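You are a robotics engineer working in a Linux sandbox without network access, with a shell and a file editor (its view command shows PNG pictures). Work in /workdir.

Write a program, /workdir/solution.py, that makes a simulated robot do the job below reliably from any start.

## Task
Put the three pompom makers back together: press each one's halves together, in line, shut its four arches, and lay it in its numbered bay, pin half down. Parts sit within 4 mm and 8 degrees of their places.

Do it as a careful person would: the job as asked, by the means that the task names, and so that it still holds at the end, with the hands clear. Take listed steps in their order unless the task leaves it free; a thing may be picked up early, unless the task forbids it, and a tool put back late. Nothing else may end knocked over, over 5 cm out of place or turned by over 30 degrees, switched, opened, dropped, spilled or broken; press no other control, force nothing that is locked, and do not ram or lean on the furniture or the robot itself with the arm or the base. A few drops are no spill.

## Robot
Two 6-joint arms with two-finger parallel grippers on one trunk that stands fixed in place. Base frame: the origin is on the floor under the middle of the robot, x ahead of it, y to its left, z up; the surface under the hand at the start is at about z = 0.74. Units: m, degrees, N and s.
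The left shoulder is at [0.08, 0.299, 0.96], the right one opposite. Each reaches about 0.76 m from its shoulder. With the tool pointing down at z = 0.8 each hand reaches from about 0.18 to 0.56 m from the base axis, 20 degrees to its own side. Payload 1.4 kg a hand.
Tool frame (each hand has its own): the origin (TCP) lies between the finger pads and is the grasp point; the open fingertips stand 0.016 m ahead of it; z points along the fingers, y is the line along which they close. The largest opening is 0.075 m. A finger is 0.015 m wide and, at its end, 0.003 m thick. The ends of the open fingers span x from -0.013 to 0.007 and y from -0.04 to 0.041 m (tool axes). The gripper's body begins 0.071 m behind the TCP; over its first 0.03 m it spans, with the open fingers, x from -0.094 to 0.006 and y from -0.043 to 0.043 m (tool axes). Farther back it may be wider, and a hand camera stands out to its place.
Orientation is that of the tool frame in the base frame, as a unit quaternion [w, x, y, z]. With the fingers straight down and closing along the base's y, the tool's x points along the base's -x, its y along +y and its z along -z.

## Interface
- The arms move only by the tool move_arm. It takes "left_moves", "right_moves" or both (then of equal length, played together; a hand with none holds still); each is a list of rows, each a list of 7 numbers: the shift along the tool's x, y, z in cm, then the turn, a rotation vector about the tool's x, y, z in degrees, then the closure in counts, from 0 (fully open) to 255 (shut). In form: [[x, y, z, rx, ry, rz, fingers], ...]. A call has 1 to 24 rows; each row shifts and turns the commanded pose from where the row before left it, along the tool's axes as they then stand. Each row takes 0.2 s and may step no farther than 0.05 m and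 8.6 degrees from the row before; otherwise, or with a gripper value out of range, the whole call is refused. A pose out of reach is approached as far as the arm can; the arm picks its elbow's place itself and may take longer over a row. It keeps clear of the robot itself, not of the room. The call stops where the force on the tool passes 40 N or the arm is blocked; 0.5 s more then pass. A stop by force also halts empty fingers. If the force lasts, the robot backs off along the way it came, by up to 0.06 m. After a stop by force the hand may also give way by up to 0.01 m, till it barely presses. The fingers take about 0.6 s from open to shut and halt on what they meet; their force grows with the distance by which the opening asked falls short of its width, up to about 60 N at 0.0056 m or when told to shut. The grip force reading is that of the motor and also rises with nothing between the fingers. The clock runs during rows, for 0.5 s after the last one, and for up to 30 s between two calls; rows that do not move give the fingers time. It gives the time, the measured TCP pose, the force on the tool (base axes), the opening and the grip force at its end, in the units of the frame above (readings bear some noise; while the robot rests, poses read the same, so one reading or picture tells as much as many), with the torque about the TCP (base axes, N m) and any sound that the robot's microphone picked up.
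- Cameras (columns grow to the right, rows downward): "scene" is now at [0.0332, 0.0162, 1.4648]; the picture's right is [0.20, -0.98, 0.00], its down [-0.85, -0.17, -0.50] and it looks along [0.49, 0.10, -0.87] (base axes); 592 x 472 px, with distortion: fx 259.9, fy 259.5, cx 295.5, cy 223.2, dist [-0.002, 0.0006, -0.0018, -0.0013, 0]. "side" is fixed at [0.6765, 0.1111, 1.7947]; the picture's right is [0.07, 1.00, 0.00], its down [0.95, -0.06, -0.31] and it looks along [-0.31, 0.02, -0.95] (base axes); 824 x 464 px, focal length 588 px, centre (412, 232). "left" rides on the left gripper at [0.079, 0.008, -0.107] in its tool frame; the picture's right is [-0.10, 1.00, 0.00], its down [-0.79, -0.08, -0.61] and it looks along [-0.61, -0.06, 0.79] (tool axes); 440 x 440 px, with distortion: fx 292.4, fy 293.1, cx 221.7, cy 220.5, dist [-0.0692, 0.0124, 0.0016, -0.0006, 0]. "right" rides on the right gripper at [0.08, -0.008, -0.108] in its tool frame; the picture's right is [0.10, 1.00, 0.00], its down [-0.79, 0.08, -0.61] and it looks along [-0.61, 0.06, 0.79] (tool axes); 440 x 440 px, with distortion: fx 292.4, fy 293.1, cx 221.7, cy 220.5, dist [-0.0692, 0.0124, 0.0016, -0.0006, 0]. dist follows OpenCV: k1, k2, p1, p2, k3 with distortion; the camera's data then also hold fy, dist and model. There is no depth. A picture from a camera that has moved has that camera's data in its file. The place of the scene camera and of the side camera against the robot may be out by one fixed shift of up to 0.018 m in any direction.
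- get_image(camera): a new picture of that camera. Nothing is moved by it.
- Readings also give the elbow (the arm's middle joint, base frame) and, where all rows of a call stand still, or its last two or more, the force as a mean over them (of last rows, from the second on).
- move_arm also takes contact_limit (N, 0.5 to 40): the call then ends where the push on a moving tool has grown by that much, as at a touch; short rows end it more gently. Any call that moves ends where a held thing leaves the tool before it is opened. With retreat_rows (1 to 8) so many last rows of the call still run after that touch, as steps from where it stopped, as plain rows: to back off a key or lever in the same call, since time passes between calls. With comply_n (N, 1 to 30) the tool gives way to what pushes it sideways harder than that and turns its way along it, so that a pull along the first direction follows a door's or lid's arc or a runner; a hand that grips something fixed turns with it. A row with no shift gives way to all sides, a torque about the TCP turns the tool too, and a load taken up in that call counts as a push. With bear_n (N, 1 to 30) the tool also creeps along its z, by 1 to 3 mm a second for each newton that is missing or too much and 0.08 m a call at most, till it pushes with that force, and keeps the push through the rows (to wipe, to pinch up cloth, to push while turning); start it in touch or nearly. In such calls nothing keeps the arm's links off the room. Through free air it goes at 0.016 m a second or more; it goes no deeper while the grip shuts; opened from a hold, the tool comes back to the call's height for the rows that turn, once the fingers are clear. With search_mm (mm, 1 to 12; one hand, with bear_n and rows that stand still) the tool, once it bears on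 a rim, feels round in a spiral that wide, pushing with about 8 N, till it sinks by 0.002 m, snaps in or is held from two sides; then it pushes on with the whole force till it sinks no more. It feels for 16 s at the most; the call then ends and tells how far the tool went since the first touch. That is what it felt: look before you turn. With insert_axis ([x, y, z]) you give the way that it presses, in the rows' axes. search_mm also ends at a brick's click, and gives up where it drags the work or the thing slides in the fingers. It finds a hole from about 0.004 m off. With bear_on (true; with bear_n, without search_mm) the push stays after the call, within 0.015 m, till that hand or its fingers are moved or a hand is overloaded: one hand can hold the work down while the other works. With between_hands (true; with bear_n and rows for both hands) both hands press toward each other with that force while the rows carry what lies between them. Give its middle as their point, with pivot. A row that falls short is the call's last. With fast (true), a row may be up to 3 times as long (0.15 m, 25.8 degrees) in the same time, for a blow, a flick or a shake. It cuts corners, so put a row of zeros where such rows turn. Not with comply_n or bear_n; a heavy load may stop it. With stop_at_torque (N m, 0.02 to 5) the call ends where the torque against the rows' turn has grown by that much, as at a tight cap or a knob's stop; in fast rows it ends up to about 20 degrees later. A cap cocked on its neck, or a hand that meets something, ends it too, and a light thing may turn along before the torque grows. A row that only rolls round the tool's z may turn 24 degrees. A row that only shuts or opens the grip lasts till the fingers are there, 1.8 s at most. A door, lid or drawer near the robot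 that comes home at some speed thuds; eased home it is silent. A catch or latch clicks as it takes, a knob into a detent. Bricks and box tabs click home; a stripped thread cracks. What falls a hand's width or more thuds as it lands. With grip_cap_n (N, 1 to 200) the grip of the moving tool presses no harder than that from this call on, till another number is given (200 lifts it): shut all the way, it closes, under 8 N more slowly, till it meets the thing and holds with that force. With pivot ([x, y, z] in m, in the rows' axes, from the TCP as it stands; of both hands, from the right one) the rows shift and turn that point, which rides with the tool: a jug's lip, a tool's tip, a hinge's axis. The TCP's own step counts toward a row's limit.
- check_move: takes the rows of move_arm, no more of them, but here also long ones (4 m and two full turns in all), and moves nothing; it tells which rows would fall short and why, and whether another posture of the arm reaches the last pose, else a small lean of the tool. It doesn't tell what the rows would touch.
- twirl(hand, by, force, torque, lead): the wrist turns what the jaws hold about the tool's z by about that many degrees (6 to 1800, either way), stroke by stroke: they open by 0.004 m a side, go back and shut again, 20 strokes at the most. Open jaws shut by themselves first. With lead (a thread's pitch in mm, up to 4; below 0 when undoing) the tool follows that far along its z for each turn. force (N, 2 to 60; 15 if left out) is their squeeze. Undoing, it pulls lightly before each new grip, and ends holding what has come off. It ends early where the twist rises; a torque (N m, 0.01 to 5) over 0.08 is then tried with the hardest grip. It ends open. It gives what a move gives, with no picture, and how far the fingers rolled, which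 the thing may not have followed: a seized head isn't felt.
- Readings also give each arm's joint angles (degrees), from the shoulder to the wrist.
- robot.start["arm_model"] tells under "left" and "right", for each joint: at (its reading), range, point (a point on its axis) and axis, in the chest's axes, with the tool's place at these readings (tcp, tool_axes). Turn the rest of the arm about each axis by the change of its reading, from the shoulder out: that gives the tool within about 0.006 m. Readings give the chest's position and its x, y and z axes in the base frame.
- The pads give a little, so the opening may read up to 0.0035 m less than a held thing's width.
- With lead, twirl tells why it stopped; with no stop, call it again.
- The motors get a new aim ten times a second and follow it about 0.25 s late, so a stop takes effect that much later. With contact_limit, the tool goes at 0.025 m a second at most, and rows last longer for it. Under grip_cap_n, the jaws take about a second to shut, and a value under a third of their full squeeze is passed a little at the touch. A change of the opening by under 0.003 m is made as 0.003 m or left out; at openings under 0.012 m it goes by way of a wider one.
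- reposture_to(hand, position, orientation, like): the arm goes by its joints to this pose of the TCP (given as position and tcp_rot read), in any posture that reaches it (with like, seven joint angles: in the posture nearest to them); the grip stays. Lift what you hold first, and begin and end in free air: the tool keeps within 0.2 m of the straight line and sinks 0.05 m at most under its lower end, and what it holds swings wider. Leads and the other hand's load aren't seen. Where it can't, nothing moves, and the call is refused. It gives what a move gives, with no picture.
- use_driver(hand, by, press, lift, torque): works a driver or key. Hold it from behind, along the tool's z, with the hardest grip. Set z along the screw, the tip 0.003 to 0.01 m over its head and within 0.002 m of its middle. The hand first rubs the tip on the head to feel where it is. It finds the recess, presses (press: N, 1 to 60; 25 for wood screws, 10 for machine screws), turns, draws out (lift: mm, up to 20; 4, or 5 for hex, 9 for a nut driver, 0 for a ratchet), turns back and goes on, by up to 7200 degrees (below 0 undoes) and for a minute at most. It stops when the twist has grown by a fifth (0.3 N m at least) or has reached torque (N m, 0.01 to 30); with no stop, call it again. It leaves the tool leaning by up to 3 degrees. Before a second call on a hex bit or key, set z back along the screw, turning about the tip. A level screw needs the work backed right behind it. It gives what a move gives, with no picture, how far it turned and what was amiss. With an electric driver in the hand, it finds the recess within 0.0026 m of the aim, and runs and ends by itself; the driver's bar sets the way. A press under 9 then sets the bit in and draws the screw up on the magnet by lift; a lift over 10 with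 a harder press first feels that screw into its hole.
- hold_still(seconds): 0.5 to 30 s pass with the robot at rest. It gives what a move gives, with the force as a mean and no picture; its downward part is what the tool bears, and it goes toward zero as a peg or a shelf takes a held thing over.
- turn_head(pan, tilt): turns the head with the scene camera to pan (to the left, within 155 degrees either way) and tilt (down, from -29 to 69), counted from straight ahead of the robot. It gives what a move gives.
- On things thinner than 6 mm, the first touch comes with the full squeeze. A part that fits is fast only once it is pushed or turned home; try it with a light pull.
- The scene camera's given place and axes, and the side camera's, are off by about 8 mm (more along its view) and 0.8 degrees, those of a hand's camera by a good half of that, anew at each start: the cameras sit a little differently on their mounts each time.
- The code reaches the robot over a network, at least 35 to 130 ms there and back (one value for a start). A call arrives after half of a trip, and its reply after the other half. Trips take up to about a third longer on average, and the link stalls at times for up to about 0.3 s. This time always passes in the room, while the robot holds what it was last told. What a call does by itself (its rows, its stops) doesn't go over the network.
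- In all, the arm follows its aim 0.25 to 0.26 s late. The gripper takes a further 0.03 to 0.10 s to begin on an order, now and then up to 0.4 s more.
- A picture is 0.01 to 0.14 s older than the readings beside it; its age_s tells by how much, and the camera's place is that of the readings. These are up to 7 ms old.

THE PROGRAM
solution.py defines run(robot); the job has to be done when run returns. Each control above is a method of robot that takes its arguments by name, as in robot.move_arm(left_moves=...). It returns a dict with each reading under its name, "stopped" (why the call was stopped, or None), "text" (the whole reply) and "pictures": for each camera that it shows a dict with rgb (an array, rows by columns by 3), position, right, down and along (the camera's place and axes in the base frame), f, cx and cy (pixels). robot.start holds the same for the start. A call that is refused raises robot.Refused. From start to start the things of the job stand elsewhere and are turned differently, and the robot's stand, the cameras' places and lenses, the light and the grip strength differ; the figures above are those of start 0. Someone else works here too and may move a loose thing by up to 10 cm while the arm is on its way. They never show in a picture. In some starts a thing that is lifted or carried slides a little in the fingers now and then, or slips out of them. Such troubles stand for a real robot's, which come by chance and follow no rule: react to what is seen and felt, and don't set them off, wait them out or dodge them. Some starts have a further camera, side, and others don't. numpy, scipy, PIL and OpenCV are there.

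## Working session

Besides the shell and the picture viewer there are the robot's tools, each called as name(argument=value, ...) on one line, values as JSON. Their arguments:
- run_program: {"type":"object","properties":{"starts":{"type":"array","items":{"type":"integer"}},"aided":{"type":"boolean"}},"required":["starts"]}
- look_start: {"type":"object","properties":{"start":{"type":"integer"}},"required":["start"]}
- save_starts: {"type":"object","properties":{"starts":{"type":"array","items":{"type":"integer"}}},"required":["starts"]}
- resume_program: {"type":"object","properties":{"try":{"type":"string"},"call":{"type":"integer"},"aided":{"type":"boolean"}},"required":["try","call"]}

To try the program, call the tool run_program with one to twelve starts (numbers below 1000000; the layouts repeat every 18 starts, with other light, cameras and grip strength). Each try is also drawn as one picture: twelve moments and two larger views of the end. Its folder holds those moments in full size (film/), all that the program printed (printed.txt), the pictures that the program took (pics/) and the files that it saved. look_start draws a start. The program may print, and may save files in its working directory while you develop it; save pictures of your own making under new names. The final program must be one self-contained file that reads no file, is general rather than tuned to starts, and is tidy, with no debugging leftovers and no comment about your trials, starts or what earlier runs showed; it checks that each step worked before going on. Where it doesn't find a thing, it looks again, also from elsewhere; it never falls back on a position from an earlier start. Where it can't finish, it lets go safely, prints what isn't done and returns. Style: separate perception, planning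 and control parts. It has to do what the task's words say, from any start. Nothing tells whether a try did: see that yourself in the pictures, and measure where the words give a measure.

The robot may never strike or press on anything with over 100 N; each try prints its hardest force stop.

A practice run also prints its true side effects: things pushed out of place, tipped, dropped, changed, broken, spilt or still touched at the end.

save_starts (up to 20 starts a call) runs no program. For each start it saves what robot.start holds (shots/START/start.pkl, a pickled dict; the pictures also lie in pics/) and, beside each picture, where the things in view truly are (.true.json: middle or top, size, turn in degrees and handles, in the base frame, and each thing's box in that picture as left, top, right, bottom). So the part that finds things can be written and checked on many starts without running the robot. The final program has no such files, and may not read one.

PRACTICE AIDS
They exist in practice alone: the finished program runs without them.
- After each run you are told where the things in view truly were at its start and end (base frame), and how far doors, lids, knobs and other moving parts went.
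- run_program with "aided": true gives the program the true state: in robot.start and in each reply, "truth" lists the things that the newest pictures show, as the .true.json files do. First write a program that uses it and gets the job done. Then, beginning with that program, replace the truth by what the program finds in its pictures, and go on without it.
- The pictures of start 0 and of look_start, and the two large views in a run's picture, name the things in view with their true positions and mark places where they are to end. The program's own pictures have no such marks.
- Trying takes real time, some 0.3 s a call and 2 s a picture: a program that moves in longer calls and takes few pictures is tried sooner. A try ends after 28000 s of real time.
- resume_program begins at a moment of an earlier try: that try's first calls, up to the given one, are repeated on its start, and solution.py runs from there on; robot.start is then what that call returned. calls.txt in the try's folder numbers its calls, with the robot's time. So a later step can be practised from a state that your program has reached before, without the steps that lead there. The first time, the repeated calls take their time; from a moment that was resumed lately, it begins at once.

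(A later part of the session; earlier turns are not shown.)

```bash
cd /workdir; cat src/8_job.py
```

```text
# =============================================================================================
# The job
# =============================================================================================

SURVEY_STATIONS = (0.0, 0.16, 0.33)
HEAD_POSES = ((0, 55), (25, 55), (-25, 55), (0, 65), (0, 40))       # pan and tilt in degrees
PRESS_FORCES = (24, 29, 34)
MAX_SETBACKS, MAX_SETBACKS_IN_A_ROW = 20, 8


@dataclass(frozen=True)
class Fitting:
    """How a part goes home: lined up at this height, within this play along x and y, till it is no more than this short of it."""
    hover: float
    play: tuple
    short: float


PIN_FIT = Fitting(13 * MM, (0.8 * MM, 0.8 * MM), 6 * MM)
BAY_FIT = Fitting(17 * MM, (2 * MM, 0.9 * MM), 2.5 * MM)


def ahead_of(tool, forward, leftward=0.0, up=0.0):
    """The tool pose shifted as seen along its heading."""
    return pose(apply(turn(z=heading_of(tool)), (forward, leftward, up))) @ tool


class Job:
    def __init__(self, robot):
        self.robot = robot
        self.hands = left, right = [Hand(robot, side) for side in SIDES]
        left.partner, right.partner = right, left
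        self.scene, self.swept, self.seated = Scene(self.hands), set(), set()
        self.things = self.scene.things
        self.begun = dict.fromkeys(SIZES, 0)
        self.setbacks_in_a_row, self.chance = 0, np.random.default_rng(0)

    def whim(self, count):
        return self.chance.random(count) * np.clip(0.5 * (self.setbacks_in_a_row - 1), 0, 3)

    def planner(self):
        return Planner(self.hands, self.scene.board, self.things, self.whim)

    # ----- Looking round

    def get_ready(self):
        """Clears the head's view, lets each camera see its own fingers, and finds the board."""
        for hand in self.hands:
            hand.open()
            hand.park()
            self.scene.see_fingers(hand)
        for pan, tilt in HEAD_POSES:
            self.robot.turn_head(pan=pan, tilt=tilt)
            self.scene.see_board(self.robot.get_image(camera="scene")["pictures"]["scene"])
            if self.scene.board is not None:
                return
        raise Setback("the board was not found")

    def survey(self):
        """Looks the whole board over with both hands' cameras."""
        views, holder_seen = [], False
        first = min(self.hands, key=lambda hand: hand.parked)
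        first.partner.park()
        for hand, outward in product((first, first.partner), SURVEY_STATIONS):
            hand.open()
            hand.go(survey_pose(hand, self.scene.board, outward, self.whim))
            views.append(hand.view())
            if outward < SURVEY_STATIONS[-1]:
                holder_seen |= self.scene.search_holder(views[-1])
        if not holder_seen:
            raise Setback("the holder was not found")
        self.scene.search_parts(views)
        self.seated = {size for size in self.seated if self.in_bay(size, 6 * MM, 10 * DEG)}

    def in_bay(self, size, within, askew):
        maker = self.things.get((size, "maker"))
        if not maker or not is_shut(maker):
            return False
        offset = bay_offset(self.things[HOLDER].pose, maker, size)
        return np.abs(offset[:3]).max() < within and np.abs(offset[3:]).max() < askew

    # ----- Taking and setting down

    def take(self, name, transfer):
        """Grips a part under the camera's eye and lifts it."""
        hand, hold = transfer.hand, transfer.hold
        hand.partner.park()
        hand.open()
        hand.go(self.things[name].pose @ transfer.grip @ FAR_LOOK)
        hand.move(self.scene.locate(hand, name, 0.03).pose @ transfer.grip @ NEAR_LOOK)
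        body = self.scene.locate(hand, name)
        grip = body.pose @ transfer.grip
        hand.open(hold.opening)
        hand.move(grip @ shift(z=-12 * MM), step=0.01)
        hand.nudge(grip @ shift(z=-12 * MM), slack=2)
        if name[1] == "maker" and is_shut(body) and not company(self.things, name):
            self.squeeze_rings(hand, name[0], grip)
        hand.move(grip, step=4 * MM)
        hand.nudge(grip, 1.2 * MM)
        hand.shut(hold.force)
        if abs(hand.gap - hold.width) > 3.5 * MM:
            raise Setback(f"the grip on the {title(name)} failed")
        hand.load = Load(name, self.scene.remove(name).at(inverse(hand.pose) @ body.pose), hand.gap, hand.pose)
        hand.move(raised(hand.pose, (transfer.path[0] - body.pose)[2, 3]), step=0.01)
        self.scene.see_load(hand)

    def squeeze_rings(self, hand, size, grip):
        """Pinches all four arches at once; they are only as narrow as the ring when they are latched."""
        hold = ring_hold(size)
        hand.move(raised(grip, -9.5 * MM), step=4 * MM)
        hand.shut(hold.force)
        if hand.gap > hold.width + 1.5 * MM:
            self.swept.discard(size)
            raise Setback(f"the arches of the {title((size, 'maker'))} are not shut")
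        hand.open(hold.opening)

    def release(self, hand):
        """Lets go of the load where it is and draws the hand back."""
        self.things[hand.load.name] = hand.carried
        hand.move(hand.pose, touching=True)
        hand.open(hand.gap + 15 * MM)
        hand.move(raised(hand.pose, 0.05), step=0.01)
        hand.open()

    def set_down(self, hand, place):
        name = hand.load.name
        hand.move(raised(hand.holding_at(place), 8 * MM), step=0.01)
        hand.move(raised(hand.holding_at(place), -4 * MM), step=3 * MM, touching=True)
        self.release(hand)
        self.scene.locate(hand, name)

    def fetch(self, name, goal, base=None):
        """Gets a part into a hand with a grip that suits the goal, setting it down on the way if need be."""
        for _ in range(3):
            transfer = self.planner().route(name, goal, base)
            self.take(name, transfer)
            if transfer.final:
                return transfer
            self.deliver(transfer)
        raise Setback(f"no good grip on the {title(name)} was found")

    def deliver(self, transfer):
        hand = transfer.hand
        hand.move(*hand.holding_at(transfer.path[1:-1]))
        self.scene.see_load(hand)
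        self.set_down(hand, transfer.path[-1])

    def lower_onto(self, hand, base, seat, fitting):
        """Lines the load up over its seat on the base and lowers it home."""
        def holding(height):
            return raised(hand.holding_at(levelled(self.things[base].pose) @ seat), height)

        hand.move(holding(fitting.hover + 15 * MM), holding(fitting.hover + 2 * MM), step=0.01)
        for _ in range(14):
            load = self.scene.see_over(hand, base)
            home = self.things[base].pose @ seat
            offset = difference(home, load)
            if np.abs(offset[3:]).max() > 3 * DEG:
                hand.move(holding(fitting.hover + 2 * MM), step=0.01)
            elif np.linalg.norm(offset[:2] @ home[:2, :2] / fitting.play) > 1:
                hand.nudge(pose((0, 0, fitting.hover) - offset[:3]) @ hand.pose, 0.5 * MM, slack=3)
            else:
                start = hand.pose
                hand.move(raised(start, -offset[2] - 2 * MM), step=2 * MM, touching=True)
                if offset[2] + (hand.pose - start)[2, 3] < fitting.short:
                    return
                hand.move(raised(start, 2 * MM), step=4 * MM)
        raise Setback(f"the {title(hand.load.name)} does not go home on the {title(base)}")

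    # ----- The three steps for each maker

    def join(self, size):
        """Sets the socket half on the pin, presses it home, and lifts it to see that the pin half comes along."""
        pin, socket = (size, "pin"), (size, "socket")
        stacked = socket in company(self.things, pin)
        transfer = self.fetch(socket, levelled(self.things[pin].pose), pin)
        hand = transfer.hand
        self.things[pin] = self.things[pin].facing(yaw_of(transfer.path[-1]))
        way = hand.holding_at(transfer.path[1:-1])
        beside = easiest(hand, [ahead_of(way[-1], 20 * MM, leftward, 10 * MM) for leftward in np.array([45, -45]) * MM * hand.sign])
        hand.move(*way[:-1], beside)
        presses = 0
        while not (presses or stacked) or self.scene.still_lies(hand, pin):
            if presses == 3:
                raise Setback(f"the halves of the {title((size, 'maker'))} do not hold together")
            self.scene.locate(hand, pin, 0.03)
            self.lower_onto(hand, pin, np.eye(4), PIN_FIT)
            self.scene.calibration.forget(pin)
            hand.load.rest = hand.pose
            for force in PRESS_FORCES:
                hand.bear_down(force, hand.load.body.pose[:3, 3])
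                if "snap" in hand.heard:
                    break
            hand.move(raised(hand.load.rest, 25 * MM), step=5 * MM)
            hand.move(beside, step=0.01)
            presses += 1
        lower = self.scene.remove(pin)
        maker = joined(size, lower, hand.carried)
        hand.load = replace(hand.load, name=(size, "maker"), body=maker.at(hand.load.body.pose))
        self.scene.joined.add(size)
        self.scene.see_load(hand)
        hand.move(way[-1], step=0.015)
        self.set_down(hand, levelled(lower.pose))

    def shut(self, size):
        """Sweeps both ends shut, and once more, a little farther, where an arch still stands open."""
        name = size, "maker"
        self.things[name] = self.things[name].facing(BENCH_YAW)
        leans, sweepers = self.planner().leans_at(size, levelled(self.things[name].pose)), self.hands
        for last_angle in SWEEP_END * np.array([1, 1.75, 2.5]):
            places = self.stand_by(name, leans)
            for hand in sweepers:
                self.sweep(hand, size, places, leans, last_angle)
            self.scene.calibration.forget(name)
            self.things[name] = Body(part_mesh(size, "maker"), places[hand], np.zeros(4))
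            hand.partner.park()
            gaps = self.scene.locate(hand, name, swing=0.2).angles.reshape(2, 2).max(0)
            sweepers = [hand for hand in self.hands if gaps[SWEPT_END[hand.side]] > 8 * DEG]
            if not sweepers:
                break
        if not is_shut(self.things[name]):
            raise Setback(f"the arches of the {title(name)} are not shut")
        self.swept.add(size)

    def stand_by(self, name, leans):
        """Brings both hands, fingers shut, over a maker; gives its place as each hand sees it."""
        seen = {}
        for hand in sorted(self.hands, key=lambda hand: hand.parked):
            hand.shut(20)
            hand.go(levelled(self.things[name].pose) @ HUB_TOP @ leans[hand.side] @ HUB_LOOK)
            place = self.scene.locate(hand, name, 0.03).pose
            seen[hand] = inverse(hand.pose) @ place
        return {hand: levelled(hand.pose @ seen[hand]) for hand in self.hands}

    @staticmethod
    def sweep(hand, size, places, leans, last_angle):
        """The hand pushes the two arches of its end round their hinge, while its partner holds the hub down."""
        def at(angle):
            return places[hand] @ sweep_point(size, hand.side, angle) @ leans[hand.side]

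        helper, start = hand.partner, hand.pose
        hub = places[helper] @ HUB_TOP @ leans[helper.side]
        helper.move(raised(hub, 15 * MM), step=0.015)
        helper.nudge(raised(hub, 15 * MM), slack=2)
        helper.move(raised(hub, -2 * MM), step=3 * MM, touching=True)
        helper.bear_down(10)
        hand.move(raised(at(SWEEP_START), 0.04))
        hand.move(at(SWEEP_START), step=0.01)
        hand.move(*map(at, np.linspace(SWEEP_START, 20 * DEG, 20)[1:]), step=0.015)
        hand.move(*map(at, np.linspace(20 * DEG, last_angle, 7)[1:]), touching=True)
        hand.move(at(25 * DEG), raised(at(25 * DEG), 0.04), start, step=0.01)
        helper.move(raised(hub, 20 * MM), hub @ HUB_LOOK, step=0.015)

    def seat(self, size):
        """Lays the maker in its bay and looks whether it lies there."""
        name = size, "maker"
        transfer = self.fetch(name, bay_pose(self.things[HOLDER].pose, size), HOLDER)
        hand = transfer.hand
        flipped = abs(wrap(yaw_of(transfer.path[-1]) - yaw_of(self.things[HOLDER].pose))) > np.pi / 2
        way = hand.holding_at(transfer.path[1:-1])
        hand.move(*way[:-2], ahead_of(way[-1], -65 * MM, up=15 * MM))
        self.scene.locate(hand, HOLDER, 0.03)
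        hand.move(way[-1])
        self.lower_onto(hand, HOLDER, bay_pose(np.eye(4), size) @ turn(z=np.pi * flipped), BAY_FIT)
        self.release(hand)
        self.scene.locate(hand, name, 4 * MM)
        if not self.in_bay(size, 4 * MM, 6 * DEG):
            raise Setback(f"the {title(name)} does not lie in its bay")
        self.seated.add(size)

    def finish_one(self):
        """Takes the maker that is easiest now through all the steps that it still needs."""
        todo = [size for size in SIZES if size not in self.seated]
        at_hand = [size for size in todo if (size, "maker") in self.things or {(size, "pin"), (size, "socket")} <= set(self.things)]
        if not at_hand or at_hand != todo and self.setbacks_in_a_row < 3:
            raise Setback("not all parts were found")
        for size in self.swept.intersection(at_hand):
            if (size, "maker") in self.things and is_shut(self.things[size, "maker"]):
                return self.seat(size)
        planner = self.planner()
        size, bench = min(((size, planner.bench(size)) for size in at_hand), key=lambda entry: entry[1].cost + self.begun[entry[0]])
        if not np.isfinite(bench.cost):
            raise Setback("there is no room to work")
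        self.begun[size] += 1
        for name in bench.blockers:
            self.deliver(self.fetch(name, self.planner().aside(name, apply(bench.place, sweep_zone(size)))))
        lower = (size, "maker") if (size, "maker") in self.things else (size, "pin")
        if np.abs(difference(levelled(self.things[lower].facing(BENCH_YAW).pose), bench.place)).max() > 1e-3:
            self.deliver(self.fetch(lower, bench.place))
        if lower[1] == "pin":
            self.join(size)
        self.shut(size)
        self.seat(size)

    # ----- Setbacks

    def let_go(self, hand):
        """Puts back what the hand holds and brings the hand clear."""
        if hand.load:
            hand.move(raised(hand.pose, max(0.0, BOARD_TOP + 0.075 - hand.pose[2, 3])), step=0.01)
            hand.go(raised(hand.load.rest, 0.05))
            hand.move(hand.load.rest, step=4 * MM, touching=True)
            self.release(hand)
        if hand.gap > 3 * MM and hand.closure == 255:
            hand.open(hand.gap + 15 * MM)
        hand.move(raised(hand.pose, max(0.0, BOARD_TOP + 0.09 - hand.pose[2, 3])), step=0.01)
        hand.park()
        hand.open()

    def clear_hands(self):
        for hand in self.hands:
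            for attempt in range(4):
                try:
                    self.let_go(hand)
                    break
                except Setback as setback:
                    print(f"While letting go: {setback}.")
                    if attempt:
                        hand.load = None

    def run(self):
        setbacks = 0
        while setbacks < MAX_SETBACKS and self.setbacks_in_a_row < MAX_SETBACKS_IN_A_ROW:
            try:
                if self.scene.board is None:
                    self.get_ready()
                self.survey()
                if len(self.seated) == len(SIZES):
                    break
                self.finish_one()
                self.setbacks_in_a_row = 0
            except Setback as setback:
                print(f"Looking again, because {setback}.")
                setbacks, self.setbacks_in_a_row = setbacks + 1, self.setbacks_in_a_row + 1
                self.clear_hands()
        self.clear_hands()
        for size in SIZES:
            print(f"The {title((size, 'maker'))} " + ("lies shut in its bay." if size in self.seated else "is NOT done."))


def run(robot):
    Job(robot).run()
```

```bash
cd /workdir; cat dev/full.py dev/case.py dev/lg.sh dev/ed.py dev/build.py dev/dry.py
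```

```text
"""Runs the job with a log, overlays and (when aided) comparisons with the truth."""
from dv import *
import traceback, functools
G={}
def log(*a):
    r=G['robot']; print(f"#{r.n} t={r.last.get('clock',0):.0f}",*a,file=G['log'],flush=True)
def short(name): return 'H' if name==HOLDER else f'{name[1][0]}{name[0]}'
def true_pose(name):
    tr=G['robot'].truth
    try:
        if name==HOLDER: t=tr['maker holder']; return np.r_[t['centre'][:2],BOARD_TOP],t['yaw']+90,t['tilt']
        kind='pin' if name[1]=='maker' else name[1]; c,y=true_half(tr,name[0],kind); return c,y,tr[f'{kind} half{name[0]}']['tilt']
    except KeyError: return None
def err(name,p):
    t=true_pose(name)
    return '' if t is None else f"err {(p[:3,3]-t[0])*1e3} {(yaw_of(p)/DEG-t[1]+90)%180-90:.0f} tt{t[2]}"
def angles(size):
    try: return [G['robot'].truth[f'{COL[size]} {w} {lv} arch']['now'] for lv in ('lower','upper') for w in ('first','second')]
    except KeyError: return ''
def rel(size):
    try: return true_rel(G['robot'].truth,size)
    except KeyError: return ''
def true_bay(size):
    a,h=true_pose((size,'pin')),true_pose(HOLDER)
    if a is None or h is None: return ''
    return f"bay {(apply(inverse(level(*h[0],h[1]*DEG)),a[0])-(*BAY_PLACE[size],BAY_FLOOR+HALF_HEIGHT))*1e3} {(a[1]-h[1]+90)%180-90:.0f} tt{a[2]}"
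def lm(s,name):
    c=s.calibration; L=c.landmarks.get(name); rs=[r for r in c.records if r.landmark is L]
    if not rs: return '--'
    r=rs[-1]; m=r.whitening@difference(L.pose,r.arm.camera(r.joints)@r.in_camera)
    return f'lm{len(rs)} chi {np.linalg.norm(m[:3]):.1f}/{np.linalg.norm(m[3:]):.1f}'
RECORDS=[]
_see=Calibration.see_lying
def see(self,arm,joints,name,in_camera,fit,height):
    _see(self,arm,joints,name,in_camera,fit,height)
    RECORDS.append(dict(n=G['robot'].n,arm=self.arms.index(arm),joints=joints,name=name,in_camera=in_camera,cov=fit.covariance,agreement=fit.agreement,height=height,landmark=id(self.landmarks[name]),keep=self.landmarks[name],truth=true_pose(name),tips=list(self.tips.values())))
    pickle.dump((self.arms,RECORDS),open('records.pkl','wb'))
Calibration.see_lying=see
FITS=[]
_fit=pom.fit_bodies
def fit_logged(view,guesses,*a,**k):
    fits=_fit(view,guesses,*a,**k); FITS.append((view,guesses,fits)); return fits
pom.fit_bodies=fit_logged
def fits_text(entries): return ' ; '.join(' '.join(f"{f.agreement:.2f}{fd(difference(g.pose,f.body.pose))}" for g,f in zip(gs,fs)) for _,gs,fs in entries)
def draw(entries,tag=''):
    if entries:
        v,_,fs=max(entries,key=lambda e:e[2][0].agreement); cam=v.camera; v.camera=v.cam0
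        try: overlay(v,[f.body for f in fs],f"o{G['robot'].n:03d}{tag}.jpg")
        finally: v.camera=cam
_hv=HandView.__init__
def hv(self,hand,pic): _hv(self,hand,pic); self.cam0=self.camera
HandView.__init__=hv
def after(cls,name):
    def deco(report):
        f=getattr(cls,name)
        @functools.wraps(f)
        def g(self,*a,**k):
            n=len(FITS); t=time.time(); out=None; ok=False; r=G['robot']; n0=r.n
            case=dumps((self,a,k)) if cls is Scene and name!='see_board' and G.get('save') else None
            try: out=f(self,*a,**k); ok=True; return out
            finally:
                if case: pickle.dump(dict(name=name,case=case,picture=r.picture if r.n>n0 else None,truth=r.truth),open(f'c{r.n:03d}_{name}.pkl','wb'))
                try: report(self,out,FITS[n:],('' if ok else 'FAILED ')+f'({time.time()-t:.1f}s)',*a,**k)
                except Exception: log('report error',name,traceback.format_exc())
        setattr(cls,name,g)
    return deco
@after(Scene,'locate')
def _(s,out,fits,st,hand,name,reach=0,swing=0):
    draw(fits); b=s.things.get(name); log(' locate',hand.side[0],short(name),st,fits_text(fits),'->',fmt(b.pose),(b.angles/DEG).round(),lm(s,name),err(name,b.pose))
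@after(Scene,'see_load')
def _(s,out,fits,st,hand,*o):
    draw(fits); log(' load',hand.side[0],hand.load and short(hand.load.name),st,fits_text(fits),f'gap {hand.gap*1e3:.1f}',hand.load and err(hand.load.name,hand.carried.pose))
@after(Scene,'still_lies')
def _(s,out,fits,st,hand,name): draw(fits); log(' lies',out,st,fits_text(fits),rel(name[0]))
@after(Scene,'see_over')
def _(s,out,fits,st,hand,base):
    draw(fits[:1]); size=hand.load.name[0]; b=s.things[base].pose if base!=HOLDER else bay_pose(s.things[base].pose,size)
    log(' over',st,fits_text(fits[:1]),[round(f.agreement,2) for f in fits[-1][2]],'rel',out is not None and fd(difference(b,out)),'true',rel(size) if base!=HOLDER else true_bay(size))
@after(Scene,'see_fingers')
def _(s,out,fits,st,hand): log(' fingers',hand.side[0],fits_text(fits))
@after(Scene,'see_board')
def _(s,out,fits,st,pic): log(' board',s.board is not None and fmt(s.board),G['robot'].truth.get('work board',{}).get('centre'))
@after(Scene,'search_holder')
def _(s,out,fits,st,view):
    draw(fits); log(' holder',out,st,fits_text(fits),HOLDER in s.things and (fmt(s.things[HOLDER].pose),err(HOLDER,s.things[HOLDER].pose)),lm(s,HOLDER))
@after(Scene,'search_parts')
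def _(s,out,fits,st,views):
    log('SURVEY',st,len(fits),'fits',[round(f[2][0].agreement,2) for f in fits])
    for n,b in s.things.items(): log('   ',short(n),fmt(b.pose),(b.angles/DEG).round(),lm(s,n),err(n,b.pose))
    ims=[]
    for i,v in enumerate(views):
        if s.things: overlay(v,list(s.things.values()),'_t.jpg'); ims.append(cv2.resize(cv2.imread('_t.jpg'),(600,600),interpolation=cv2.INTER_AREA))
    if len(ims)==6: cv2.imwrite(f"s{G['robot'].n:03d}.jpg",np.vstack([np.hstack(ims[:3]),np.hstack(ims[3:])]))
    FITS.clear()
@after(Planner,'route')
def _(s,t,fits,st,name,goal,base=None):
    if t: log('ROUTE',short(name),st,t.hand.side,f'cost {t.cost:.1f} pitch {np.degrees(np.arccos(-t.grip[2,2]))*np.sign(-t.grip[2,0] if False else 1):.0f} head {heading_of(t.grip)/DEG:.0f}',t.final,fmt(s.things[name].pose),'->',fmt(t.path[-1]))
@after(Planner,'bench')
def _(s,b,fits,st,size): log('BENCH',size,st,f'{b.cost:.1f}',b.place is not None and fmt(b.place),b.blockers)
@after(Hand,'shut')
def _(h,out,fits,st,force): log(' shut',h.side[0],f'gap {h.gap*1e3:.1f}')
@after(Hand,'bear_down')
def _(h,out,fits,st,force,*a): log(' bear',h.side[0],force,st,G['robot'].last[h.side+'_contact_force'],fmt(h.carried.pose) if h.load else fmt(h.pose),repr(h.heard))
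@after(Job,'lower_onto')
def _(j,out,fits,st,hand,base,*a): log(' lowered',st,hand.load and fmt(hand.carried.pose),fmt(j.things[base].pose),G['robot'].last[hand.side+'_contact_force'],repr(hand.heard))
@after(Job,'join')
def _(j,out,fits,st,size): log('JOINED',size,st,rel(size))
@after(Job,'shut')
def _(j,out,fits,st,size): log('SHUT',size,st,angles(size))
@after(Job,'seat')
def _(j,out,fits,st,size):
    m=j.things.get((size,'maker')); log('SEATED',size,st,m and fd(bay_offset(j.things[HOLDER].pose,m,size)),true_bay(size),angles(size),rel(size))
_print=print
def job_print(*a): _print(f"#{G['robot'].n}",*a); log('!!!',*a)
pom.print=job_print
_send=Hand._send
def send(self,*a,**k):
    try: return _send(self,*a,**k)
    finally:
        if self.heard: log('   heard',self.heard)
Hand._send=send
_survey=Job.survey
def survey(self):
    r=G['robot']
    open(f'j{r.n:03d}.state','wb').write(dumps((r.n,self)))
    return _survey(self)
Job.survey=survey
def run(robot,state=None):
    G['robot']=robot=Rec(robot); G['log']=open('log.txt','w'); G['save']=True; t=time.time()
    try: (load_state(state,robot) if state else Job(robot)).run()
    except Exception: log(traceback.format_exc()); raise
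    print(f"{robot.n} calls, {time.time()-t:.0f} s real, clock {robot.last['clock']:.0f}")
import sys; sys.path.insert(0,'/workdir/dev')
from dv import *
import glob
class Fake:
    def __init__(s,pic): s.pic=pic
    def get_image(s,camera): return s.pic
def case(path):
    c=pickle.load(open(path,'rb')); scene,a,k=loads(c['case'],Fake(c['picture'])); return scene,a,k,c['truth']
#!/bin/bash
# lg.sh run from to [width]
awk -v a=$2 -v b=$3 '{n=substr($1,2)+0} n>=a && n<=b' /workdir/runs/$1/log.txt | grep -v -E "holder True|BENCH" | sed -E 's/ t=[0-9]+//; s/\([0-9.]+s\) //; s/ ; [^>]*->/ ; .. ->/' | cut -c1-${4:-210}
def sub(path, old, new, n=1):
    path='/workdir/src/'+path
    s=open(path).read(); assert s.count(old)==n,(path,old,s.count(old)); open(path,'w').write(s.replace(old,new))
import glob
open('/workdir/dev/pom.py','w').write(''.join(open(f).read() for f in sorted(glob.glob('/workdir/src/*.py'))).rstrip()+'\n')
"""Kinematic dry run of the planner on true or random layouts."""
import sys; sys.path.insert(0,'/workdir/dev')
from dv import *
from tr import truth
class Rb: pass
def layout(s,rng):
    T=truth(s); board=level(*T['board'],BOARD_TOP,0)
    things={HOLDER:Body(holder_mesh(),level(*T['holder'][:2],BOARD_TOP,T['holder'][2]))}
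    for k,v in T.items():
        if isinstance(k,tuple): things[k]=Body(part_mesh(*k),level(v[0],v[1],BOARD_TOP+REST[k[1]],v[2]),[WIDE_OPEN]*2)
    if s>=18:
        for k in list(things):
            for _ in range(50):
                b=things[k]; r=0.1 if k!=HOLDER else 0.05*(rng.random()<0.4)
                c=b.at(shift(*rng.uniform(-r,r,2)*0.7)@b.pose@turn(z=rng.uniform(-1,1)*(1.0 if k!=HOLDER else r*3)))
                g=Ground(board,{n:t for n,t in things.items() if n!=k})
                if min(g.rooms(apply(c.pose,footprint(c))).values())>0.008 and on_board(board,c.pose[:3,3],0.01 if k!=HOLDER else 0.07): things[k]=c; break
    return board,things
def dry(s):
    rng=np.random.default_rng(s); rb=Rb(); rb.start=pickle.load(open(f'/workdir/shots/{s%36}/start.pkl','rb'))
    hands=[Hand(rb,x) for x in SIDES]; board,things=layout(s,rng); out=[]; t0=time.time()
    P=lambda: Planner(hands,board,things,lambda n: np.zeros(n))
    def bring(name,goal,base=None):
        for _ in range(3):
            t=P().route(name,goal,base); pitch=np.degrees(np.arccos(-t.grip[2,2]))*np.sign(-t.grip[2,0])
            out.append(f"{name[1][0]}{t.hand.side[0].upper()}{pitch:.0f}:{t.cost:.1f}"+('' if t.final else '>')); things[name]=things[name].at(t.path[-1])
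            if t.final: return
        raise Setback('loop')
    try:
        for h in hands:
            for o in (0.11,0.33):
                if not np.isfinite(strain(h.arm,survey_pose(h,board,o,lambda n: np.zeros(n))[None])[0]): out.append('SURVEY!')
        todo=list(SIZES)
        while todo:
            p=P(); B={z:p.bench(z) for z in todo}; size=min(todo,key=lambda z:B[z].cost); b=B[size]; todo.remove(size)
            if not np.isfinite(b.cost): raise Setback('no bench')
            out.append(f"| {size}@({b.place[0,3]:.2f},{b.place[1,3]:.2f},{yaw_of(b.place)/DEG:.0f}){b.cost:.1f}")
            for n in b.blockers: out.append(f'[{n[0]}'); bring(n,P().aside(n,apply(b.place,sweep_zone(size)))); out[-1]+=']'
            if distance(things[size,'pin'].pose,b.place)>0.002: bring((size,'pin'),b.place)
            bring((size,'socket'),b.place,(size,'pin')); del things[size,'pin'],things[size,'socket']
            things[size,'maker']=Body(part_mesh(size,'maker'),b.place,[0]*4); P().leans_at(size,b.place)
            bring((size,'maker'),bay_pose(things[HOLDER].pose,size),HOLDER)
    except Setback as e: out.append(f'FAIL {e}')
    print(s,f'{time.time()-t0:.0f}s',' '.join(out),flush=True)
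if __name__=='__main__':
    for s in range(*map(int,sys.argv[1:])): dry(s)
```

```bash
cd /workdir; cat dev/dv.py; cat dev/mont.py; ls runs/023_start3 | head -80; du -sh runs; df -h /workdir | tail -1
```

```text
"""Development helpers (not part of the solution)."""
import os,sys,pickle,time
os.environ.setdefault('OMP_NUM_THREADS','1'); os.environ.setdefault('OPENBLAS_NUM_THREADS','1')
import numpy as np, cv2
import pom
from pom import *
np.set_printoptions(precision=2, suppress=True, linewidth=170)
class Rec:
    def __init__(s,robot,verbose=False):
        s._r=robot; s.start=robot.start; s.Refused=robot.Refused; s.n=0; s.last=robot.start; s.truth={}; s.f=open('calls_full.txt','w'); s.note(robot.start)
    def note(s,rep):
        if isinstance(rep,dict):
            for t in rep.get('truth',None) or []:
                k=t['name']+(str(int(round(t['size'][0]*1000-31))) if 'half' in t['name'] else '')
                s.truth[k]=t
    def __getattr__(s,name):
        f=getattr(s._r,name)
        def call(**kw):
            rep=f(**kw); s.n+=1; s.note(rep)
            if name!='get_image': s.last=rep
            else: s.picture=rep
            o={k:(len(v) if k.endswith('moves') else v) for k,v in kw.items()}
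            txt=rep.get('text','')
            s.f.write(f"#{s.n} {name} {o} stopped={rep.get('stopped')}\n   {txt if name!='get_image' else ''}\n"); s.f.flush()
            if rep.get('stopped'): print('  !! call',s.n,'stopped:',rep['stopped'])
            return rep
        return call
def fmt(p):
    return f"({p[0,3]*1e3:.1f},{p[1,3]*1e3:.1f},{(p[2,3]-BOARD_TOP)*1e3:.1f} yaw {yaw_of(p)/DEG:.1f} tilt {min(tilt_of(p),np.pi-tilt_of(p))/DEG:.1f})"
def fd(d): return f"[{d[0]*1e3:.1f} {d[1]*1e3:.1f} {d[2]*1e3:.1f} | {d[3]/DEG:.1f} {d[4]/DEG:.1f} {d[5]/DEG:.1f}]"
def overlay(view,bodies,name):
    im=view.image.copy()*(0.6+0.4*view.usable[...,None]); im=cv2.resize(im,None,fx=2,fy=2,interpolation=cv2.INTER_CUBIC).clip(0,255)
    faces=np.concatenate([b.faces() for b in bodies]); lab=np.concatenate([b.mesh.link+10*i+1 for i,b in enumerate(bodies)])
    px,dep=view.project(faces); ok=dep.min(1)>0.02
    ids,_=rasterise((px[ok]+0.5)*2-0.5,dep[ok],im.shape[1],im.shape[0]); L=np.r_[lab[ok],0][ids]
    e=(L!=np.roll(L,1,0))|(L!=np.roll(L,1,1)); im[e]=0.4*im[e]+0.6*np.array((255,255,0))
    cv2.imwrite(name,np.uint8(im)[::-1,::-1,::-1])
MESHES={id(part_mesh(z,k)):(z,k) for z in SIZES for k in ('pin','socket','maker')}; MESHES[id(holder_mesh())]=HOLDER
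def _img(a,scale): return np.float32(a)/scale
class _P(pickle.Pickler):
    def persistent_id(s,o): return 'robot' if isinstance(o,Rec) else MESHES.get(id(o))
    def reducer_override(s,o):
        if isinstance(o,np.ndarray) and o.dtype==np.float32 and o.size>100000: return _img,(np.uint8(o+0.5),1)
        return NotImplemented
def dumps(o):
    import io; f=io.BytesIO(); _P(f).dump(o); return f.getvalue()
def loads(b,rec):
    import io
    class U(pickle.Unpickler):
        def persistent_load(s,i): return rec if i=='robot' else holder_mesh() if i==HOLDER else part_mesh(*i)
    return U(io.BytesIO(b)).load()
def load_state(path,rec):
    n,state=loads(open(path,'rb').read(),rec); rec.n=n
    return state
COL={38:'white',48:'teal',58:'blue'}
def true_half(tr,size,kind):
    lv='lower' if kind=='pin' else 'upper'; t=tr[f'{kind} half{size}']
    pv=[tr[f'{COL[size]} {w} {lv} arch']['pivot'] for w in ('first','second')]
    c=np.mean([t['centre'][:2],pv[0][:2],pv[1][:2]],0); z=t['centre'][2]+(0.003 if kind=='pin' else -0.008)
    return np.r_[c,z],t['yaw']
def true_rel(tr,size):
    a,ya=true_half(tr,size,'pin'); b,yb=true_half(tr,size,'socket')
    return np.r_[(b-a)*1e3,(yb-ya+90)%180-90]
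import cv2, sys, numpy as np, glob, os
def mont(files,out,cols=3,s=1.5,box=None,flip=False):
    ims=[]
    for f in files:
        im=cv2.imread(f) if isinstance(f,str) else f
        if box: im=im[box[1]:box[3],box[0]:box[2]]
        if flip: im=im[::-1,::-1]
        im=cv2.resize(im,None,fx=s,fy=s,interpolation=cv2.INTER_CUBIC)
        if isinstance(f,str): cv2.putText(im,os.path.basename(f)[:-4],(5,18),0,0.6,(0,255,255),1)
        ims.append(im)
    h=max(i.shape[0] for i in ims); w=max(i.shape[1] for i in ims)
    ims=[np.pad(i,((0,h-i.shape[0]),(0,w-i.shape[1]),(0,0))) for i in ims]
    while len(ims)%cols: ims.append(np.zeros_like(ims[0]))
    cv2.imwrite(out,np.vstack([np.hstack(ims[i:i+cols]) for i in range(0,len(ims),cols)]))
if __name__=='__main__':
    import argparse
    ap=argparse.ArgumentParser(); ap.add_argument('files',nargs='+'); ap.add_argument('-o',default='tmp/m.png'); ap.add_argument('-c',type=int,default=3); ap.add_argument('-s',type=float,default=1.5); ap.add_argument('-b'); ap.add_argument('-f',action='store_true')
    a=ap.parse_args()
    mont(a.files,a.o,a.c,a.s,list(map(int,a.b.split(','))) if a.b else None,a.f)
_t.jpg
c002_see_fingers.pkl
c004_see_fingers.pkl
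c009_search_holder.pkl
c011_search_holder.pkl
c016_search_holder.pkl
c018_search_holder.pkl
c020_search_parts.pkl
c023_locate.pkl
c025_locate.pkl
c033_see_load.pkl
c035_see_load.pkl
c042_locate.pkl
c046_locate.pkl
c052_search_holder.pkl
c054_search_holder.pkl
c059_search_holder.pkl
c061_search_holder.pkl
c063_search_parts.pkl
c066_locate.pkl
c071_search_holder.pkl
c073_search_holder.pkl
c078_search_holder.pkl
c080_search_holder.pkl
c082_search_parts.pkl
c086_locate.pkl
c088_locate.pkl
c094_see_load.pkl
c096_see_load.pkl
c103_locate.pkl
c105_locate.pkl
c107_locate.pkl
c121_see_load.pkl
c123_see_load.pkl
c130_locate.pkl
c134_locate.pkl
c136_locate.pkl
c147_see_load.pkl
c149_locate.pkl
c151_see_over.pkl
c157_see_over.pkl
c162_see_over.pkl
c167_still_lies.pkl
c168_see_load.pkl
c176_locate.pkl
c180_locate.pkl
c184_locate.pkl
c208_locate.pkl
c213_locate.pkl
c215_locate.pkl
c228_see_load.pkl
c230_locate.pkl
c233_see_over.pkl
c239_locate.pkl
c241_search_holder.pkl
c243_search_holder.pkl
c249_search_holder.pkl
c251_search_holder.pkl
c253_search_parts.pkl
c256_locate.pkl
c258_locate.pkl
c264_see_load.pkl
c266_see_load.pkl
c273_locate.pkl
c278_locate.pkl
c280_locate.pkl
c288_see_load.pkl
c290_locate.pkl
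c292_see_over.pkl
c297_still_lies.pkl
c298_see_load.pkl
c306_locate.pkl
c309_locate.pkl
c313_locate.pkl
c338_locate.pkl
c344_locate.pkl
c346_locate.pkl
c360_see_load.pkl
c362_locate.pkl
c365_see_over.pkl
2.1G	runs
/dev/vda        252G  3.7G   78G   5% /
```

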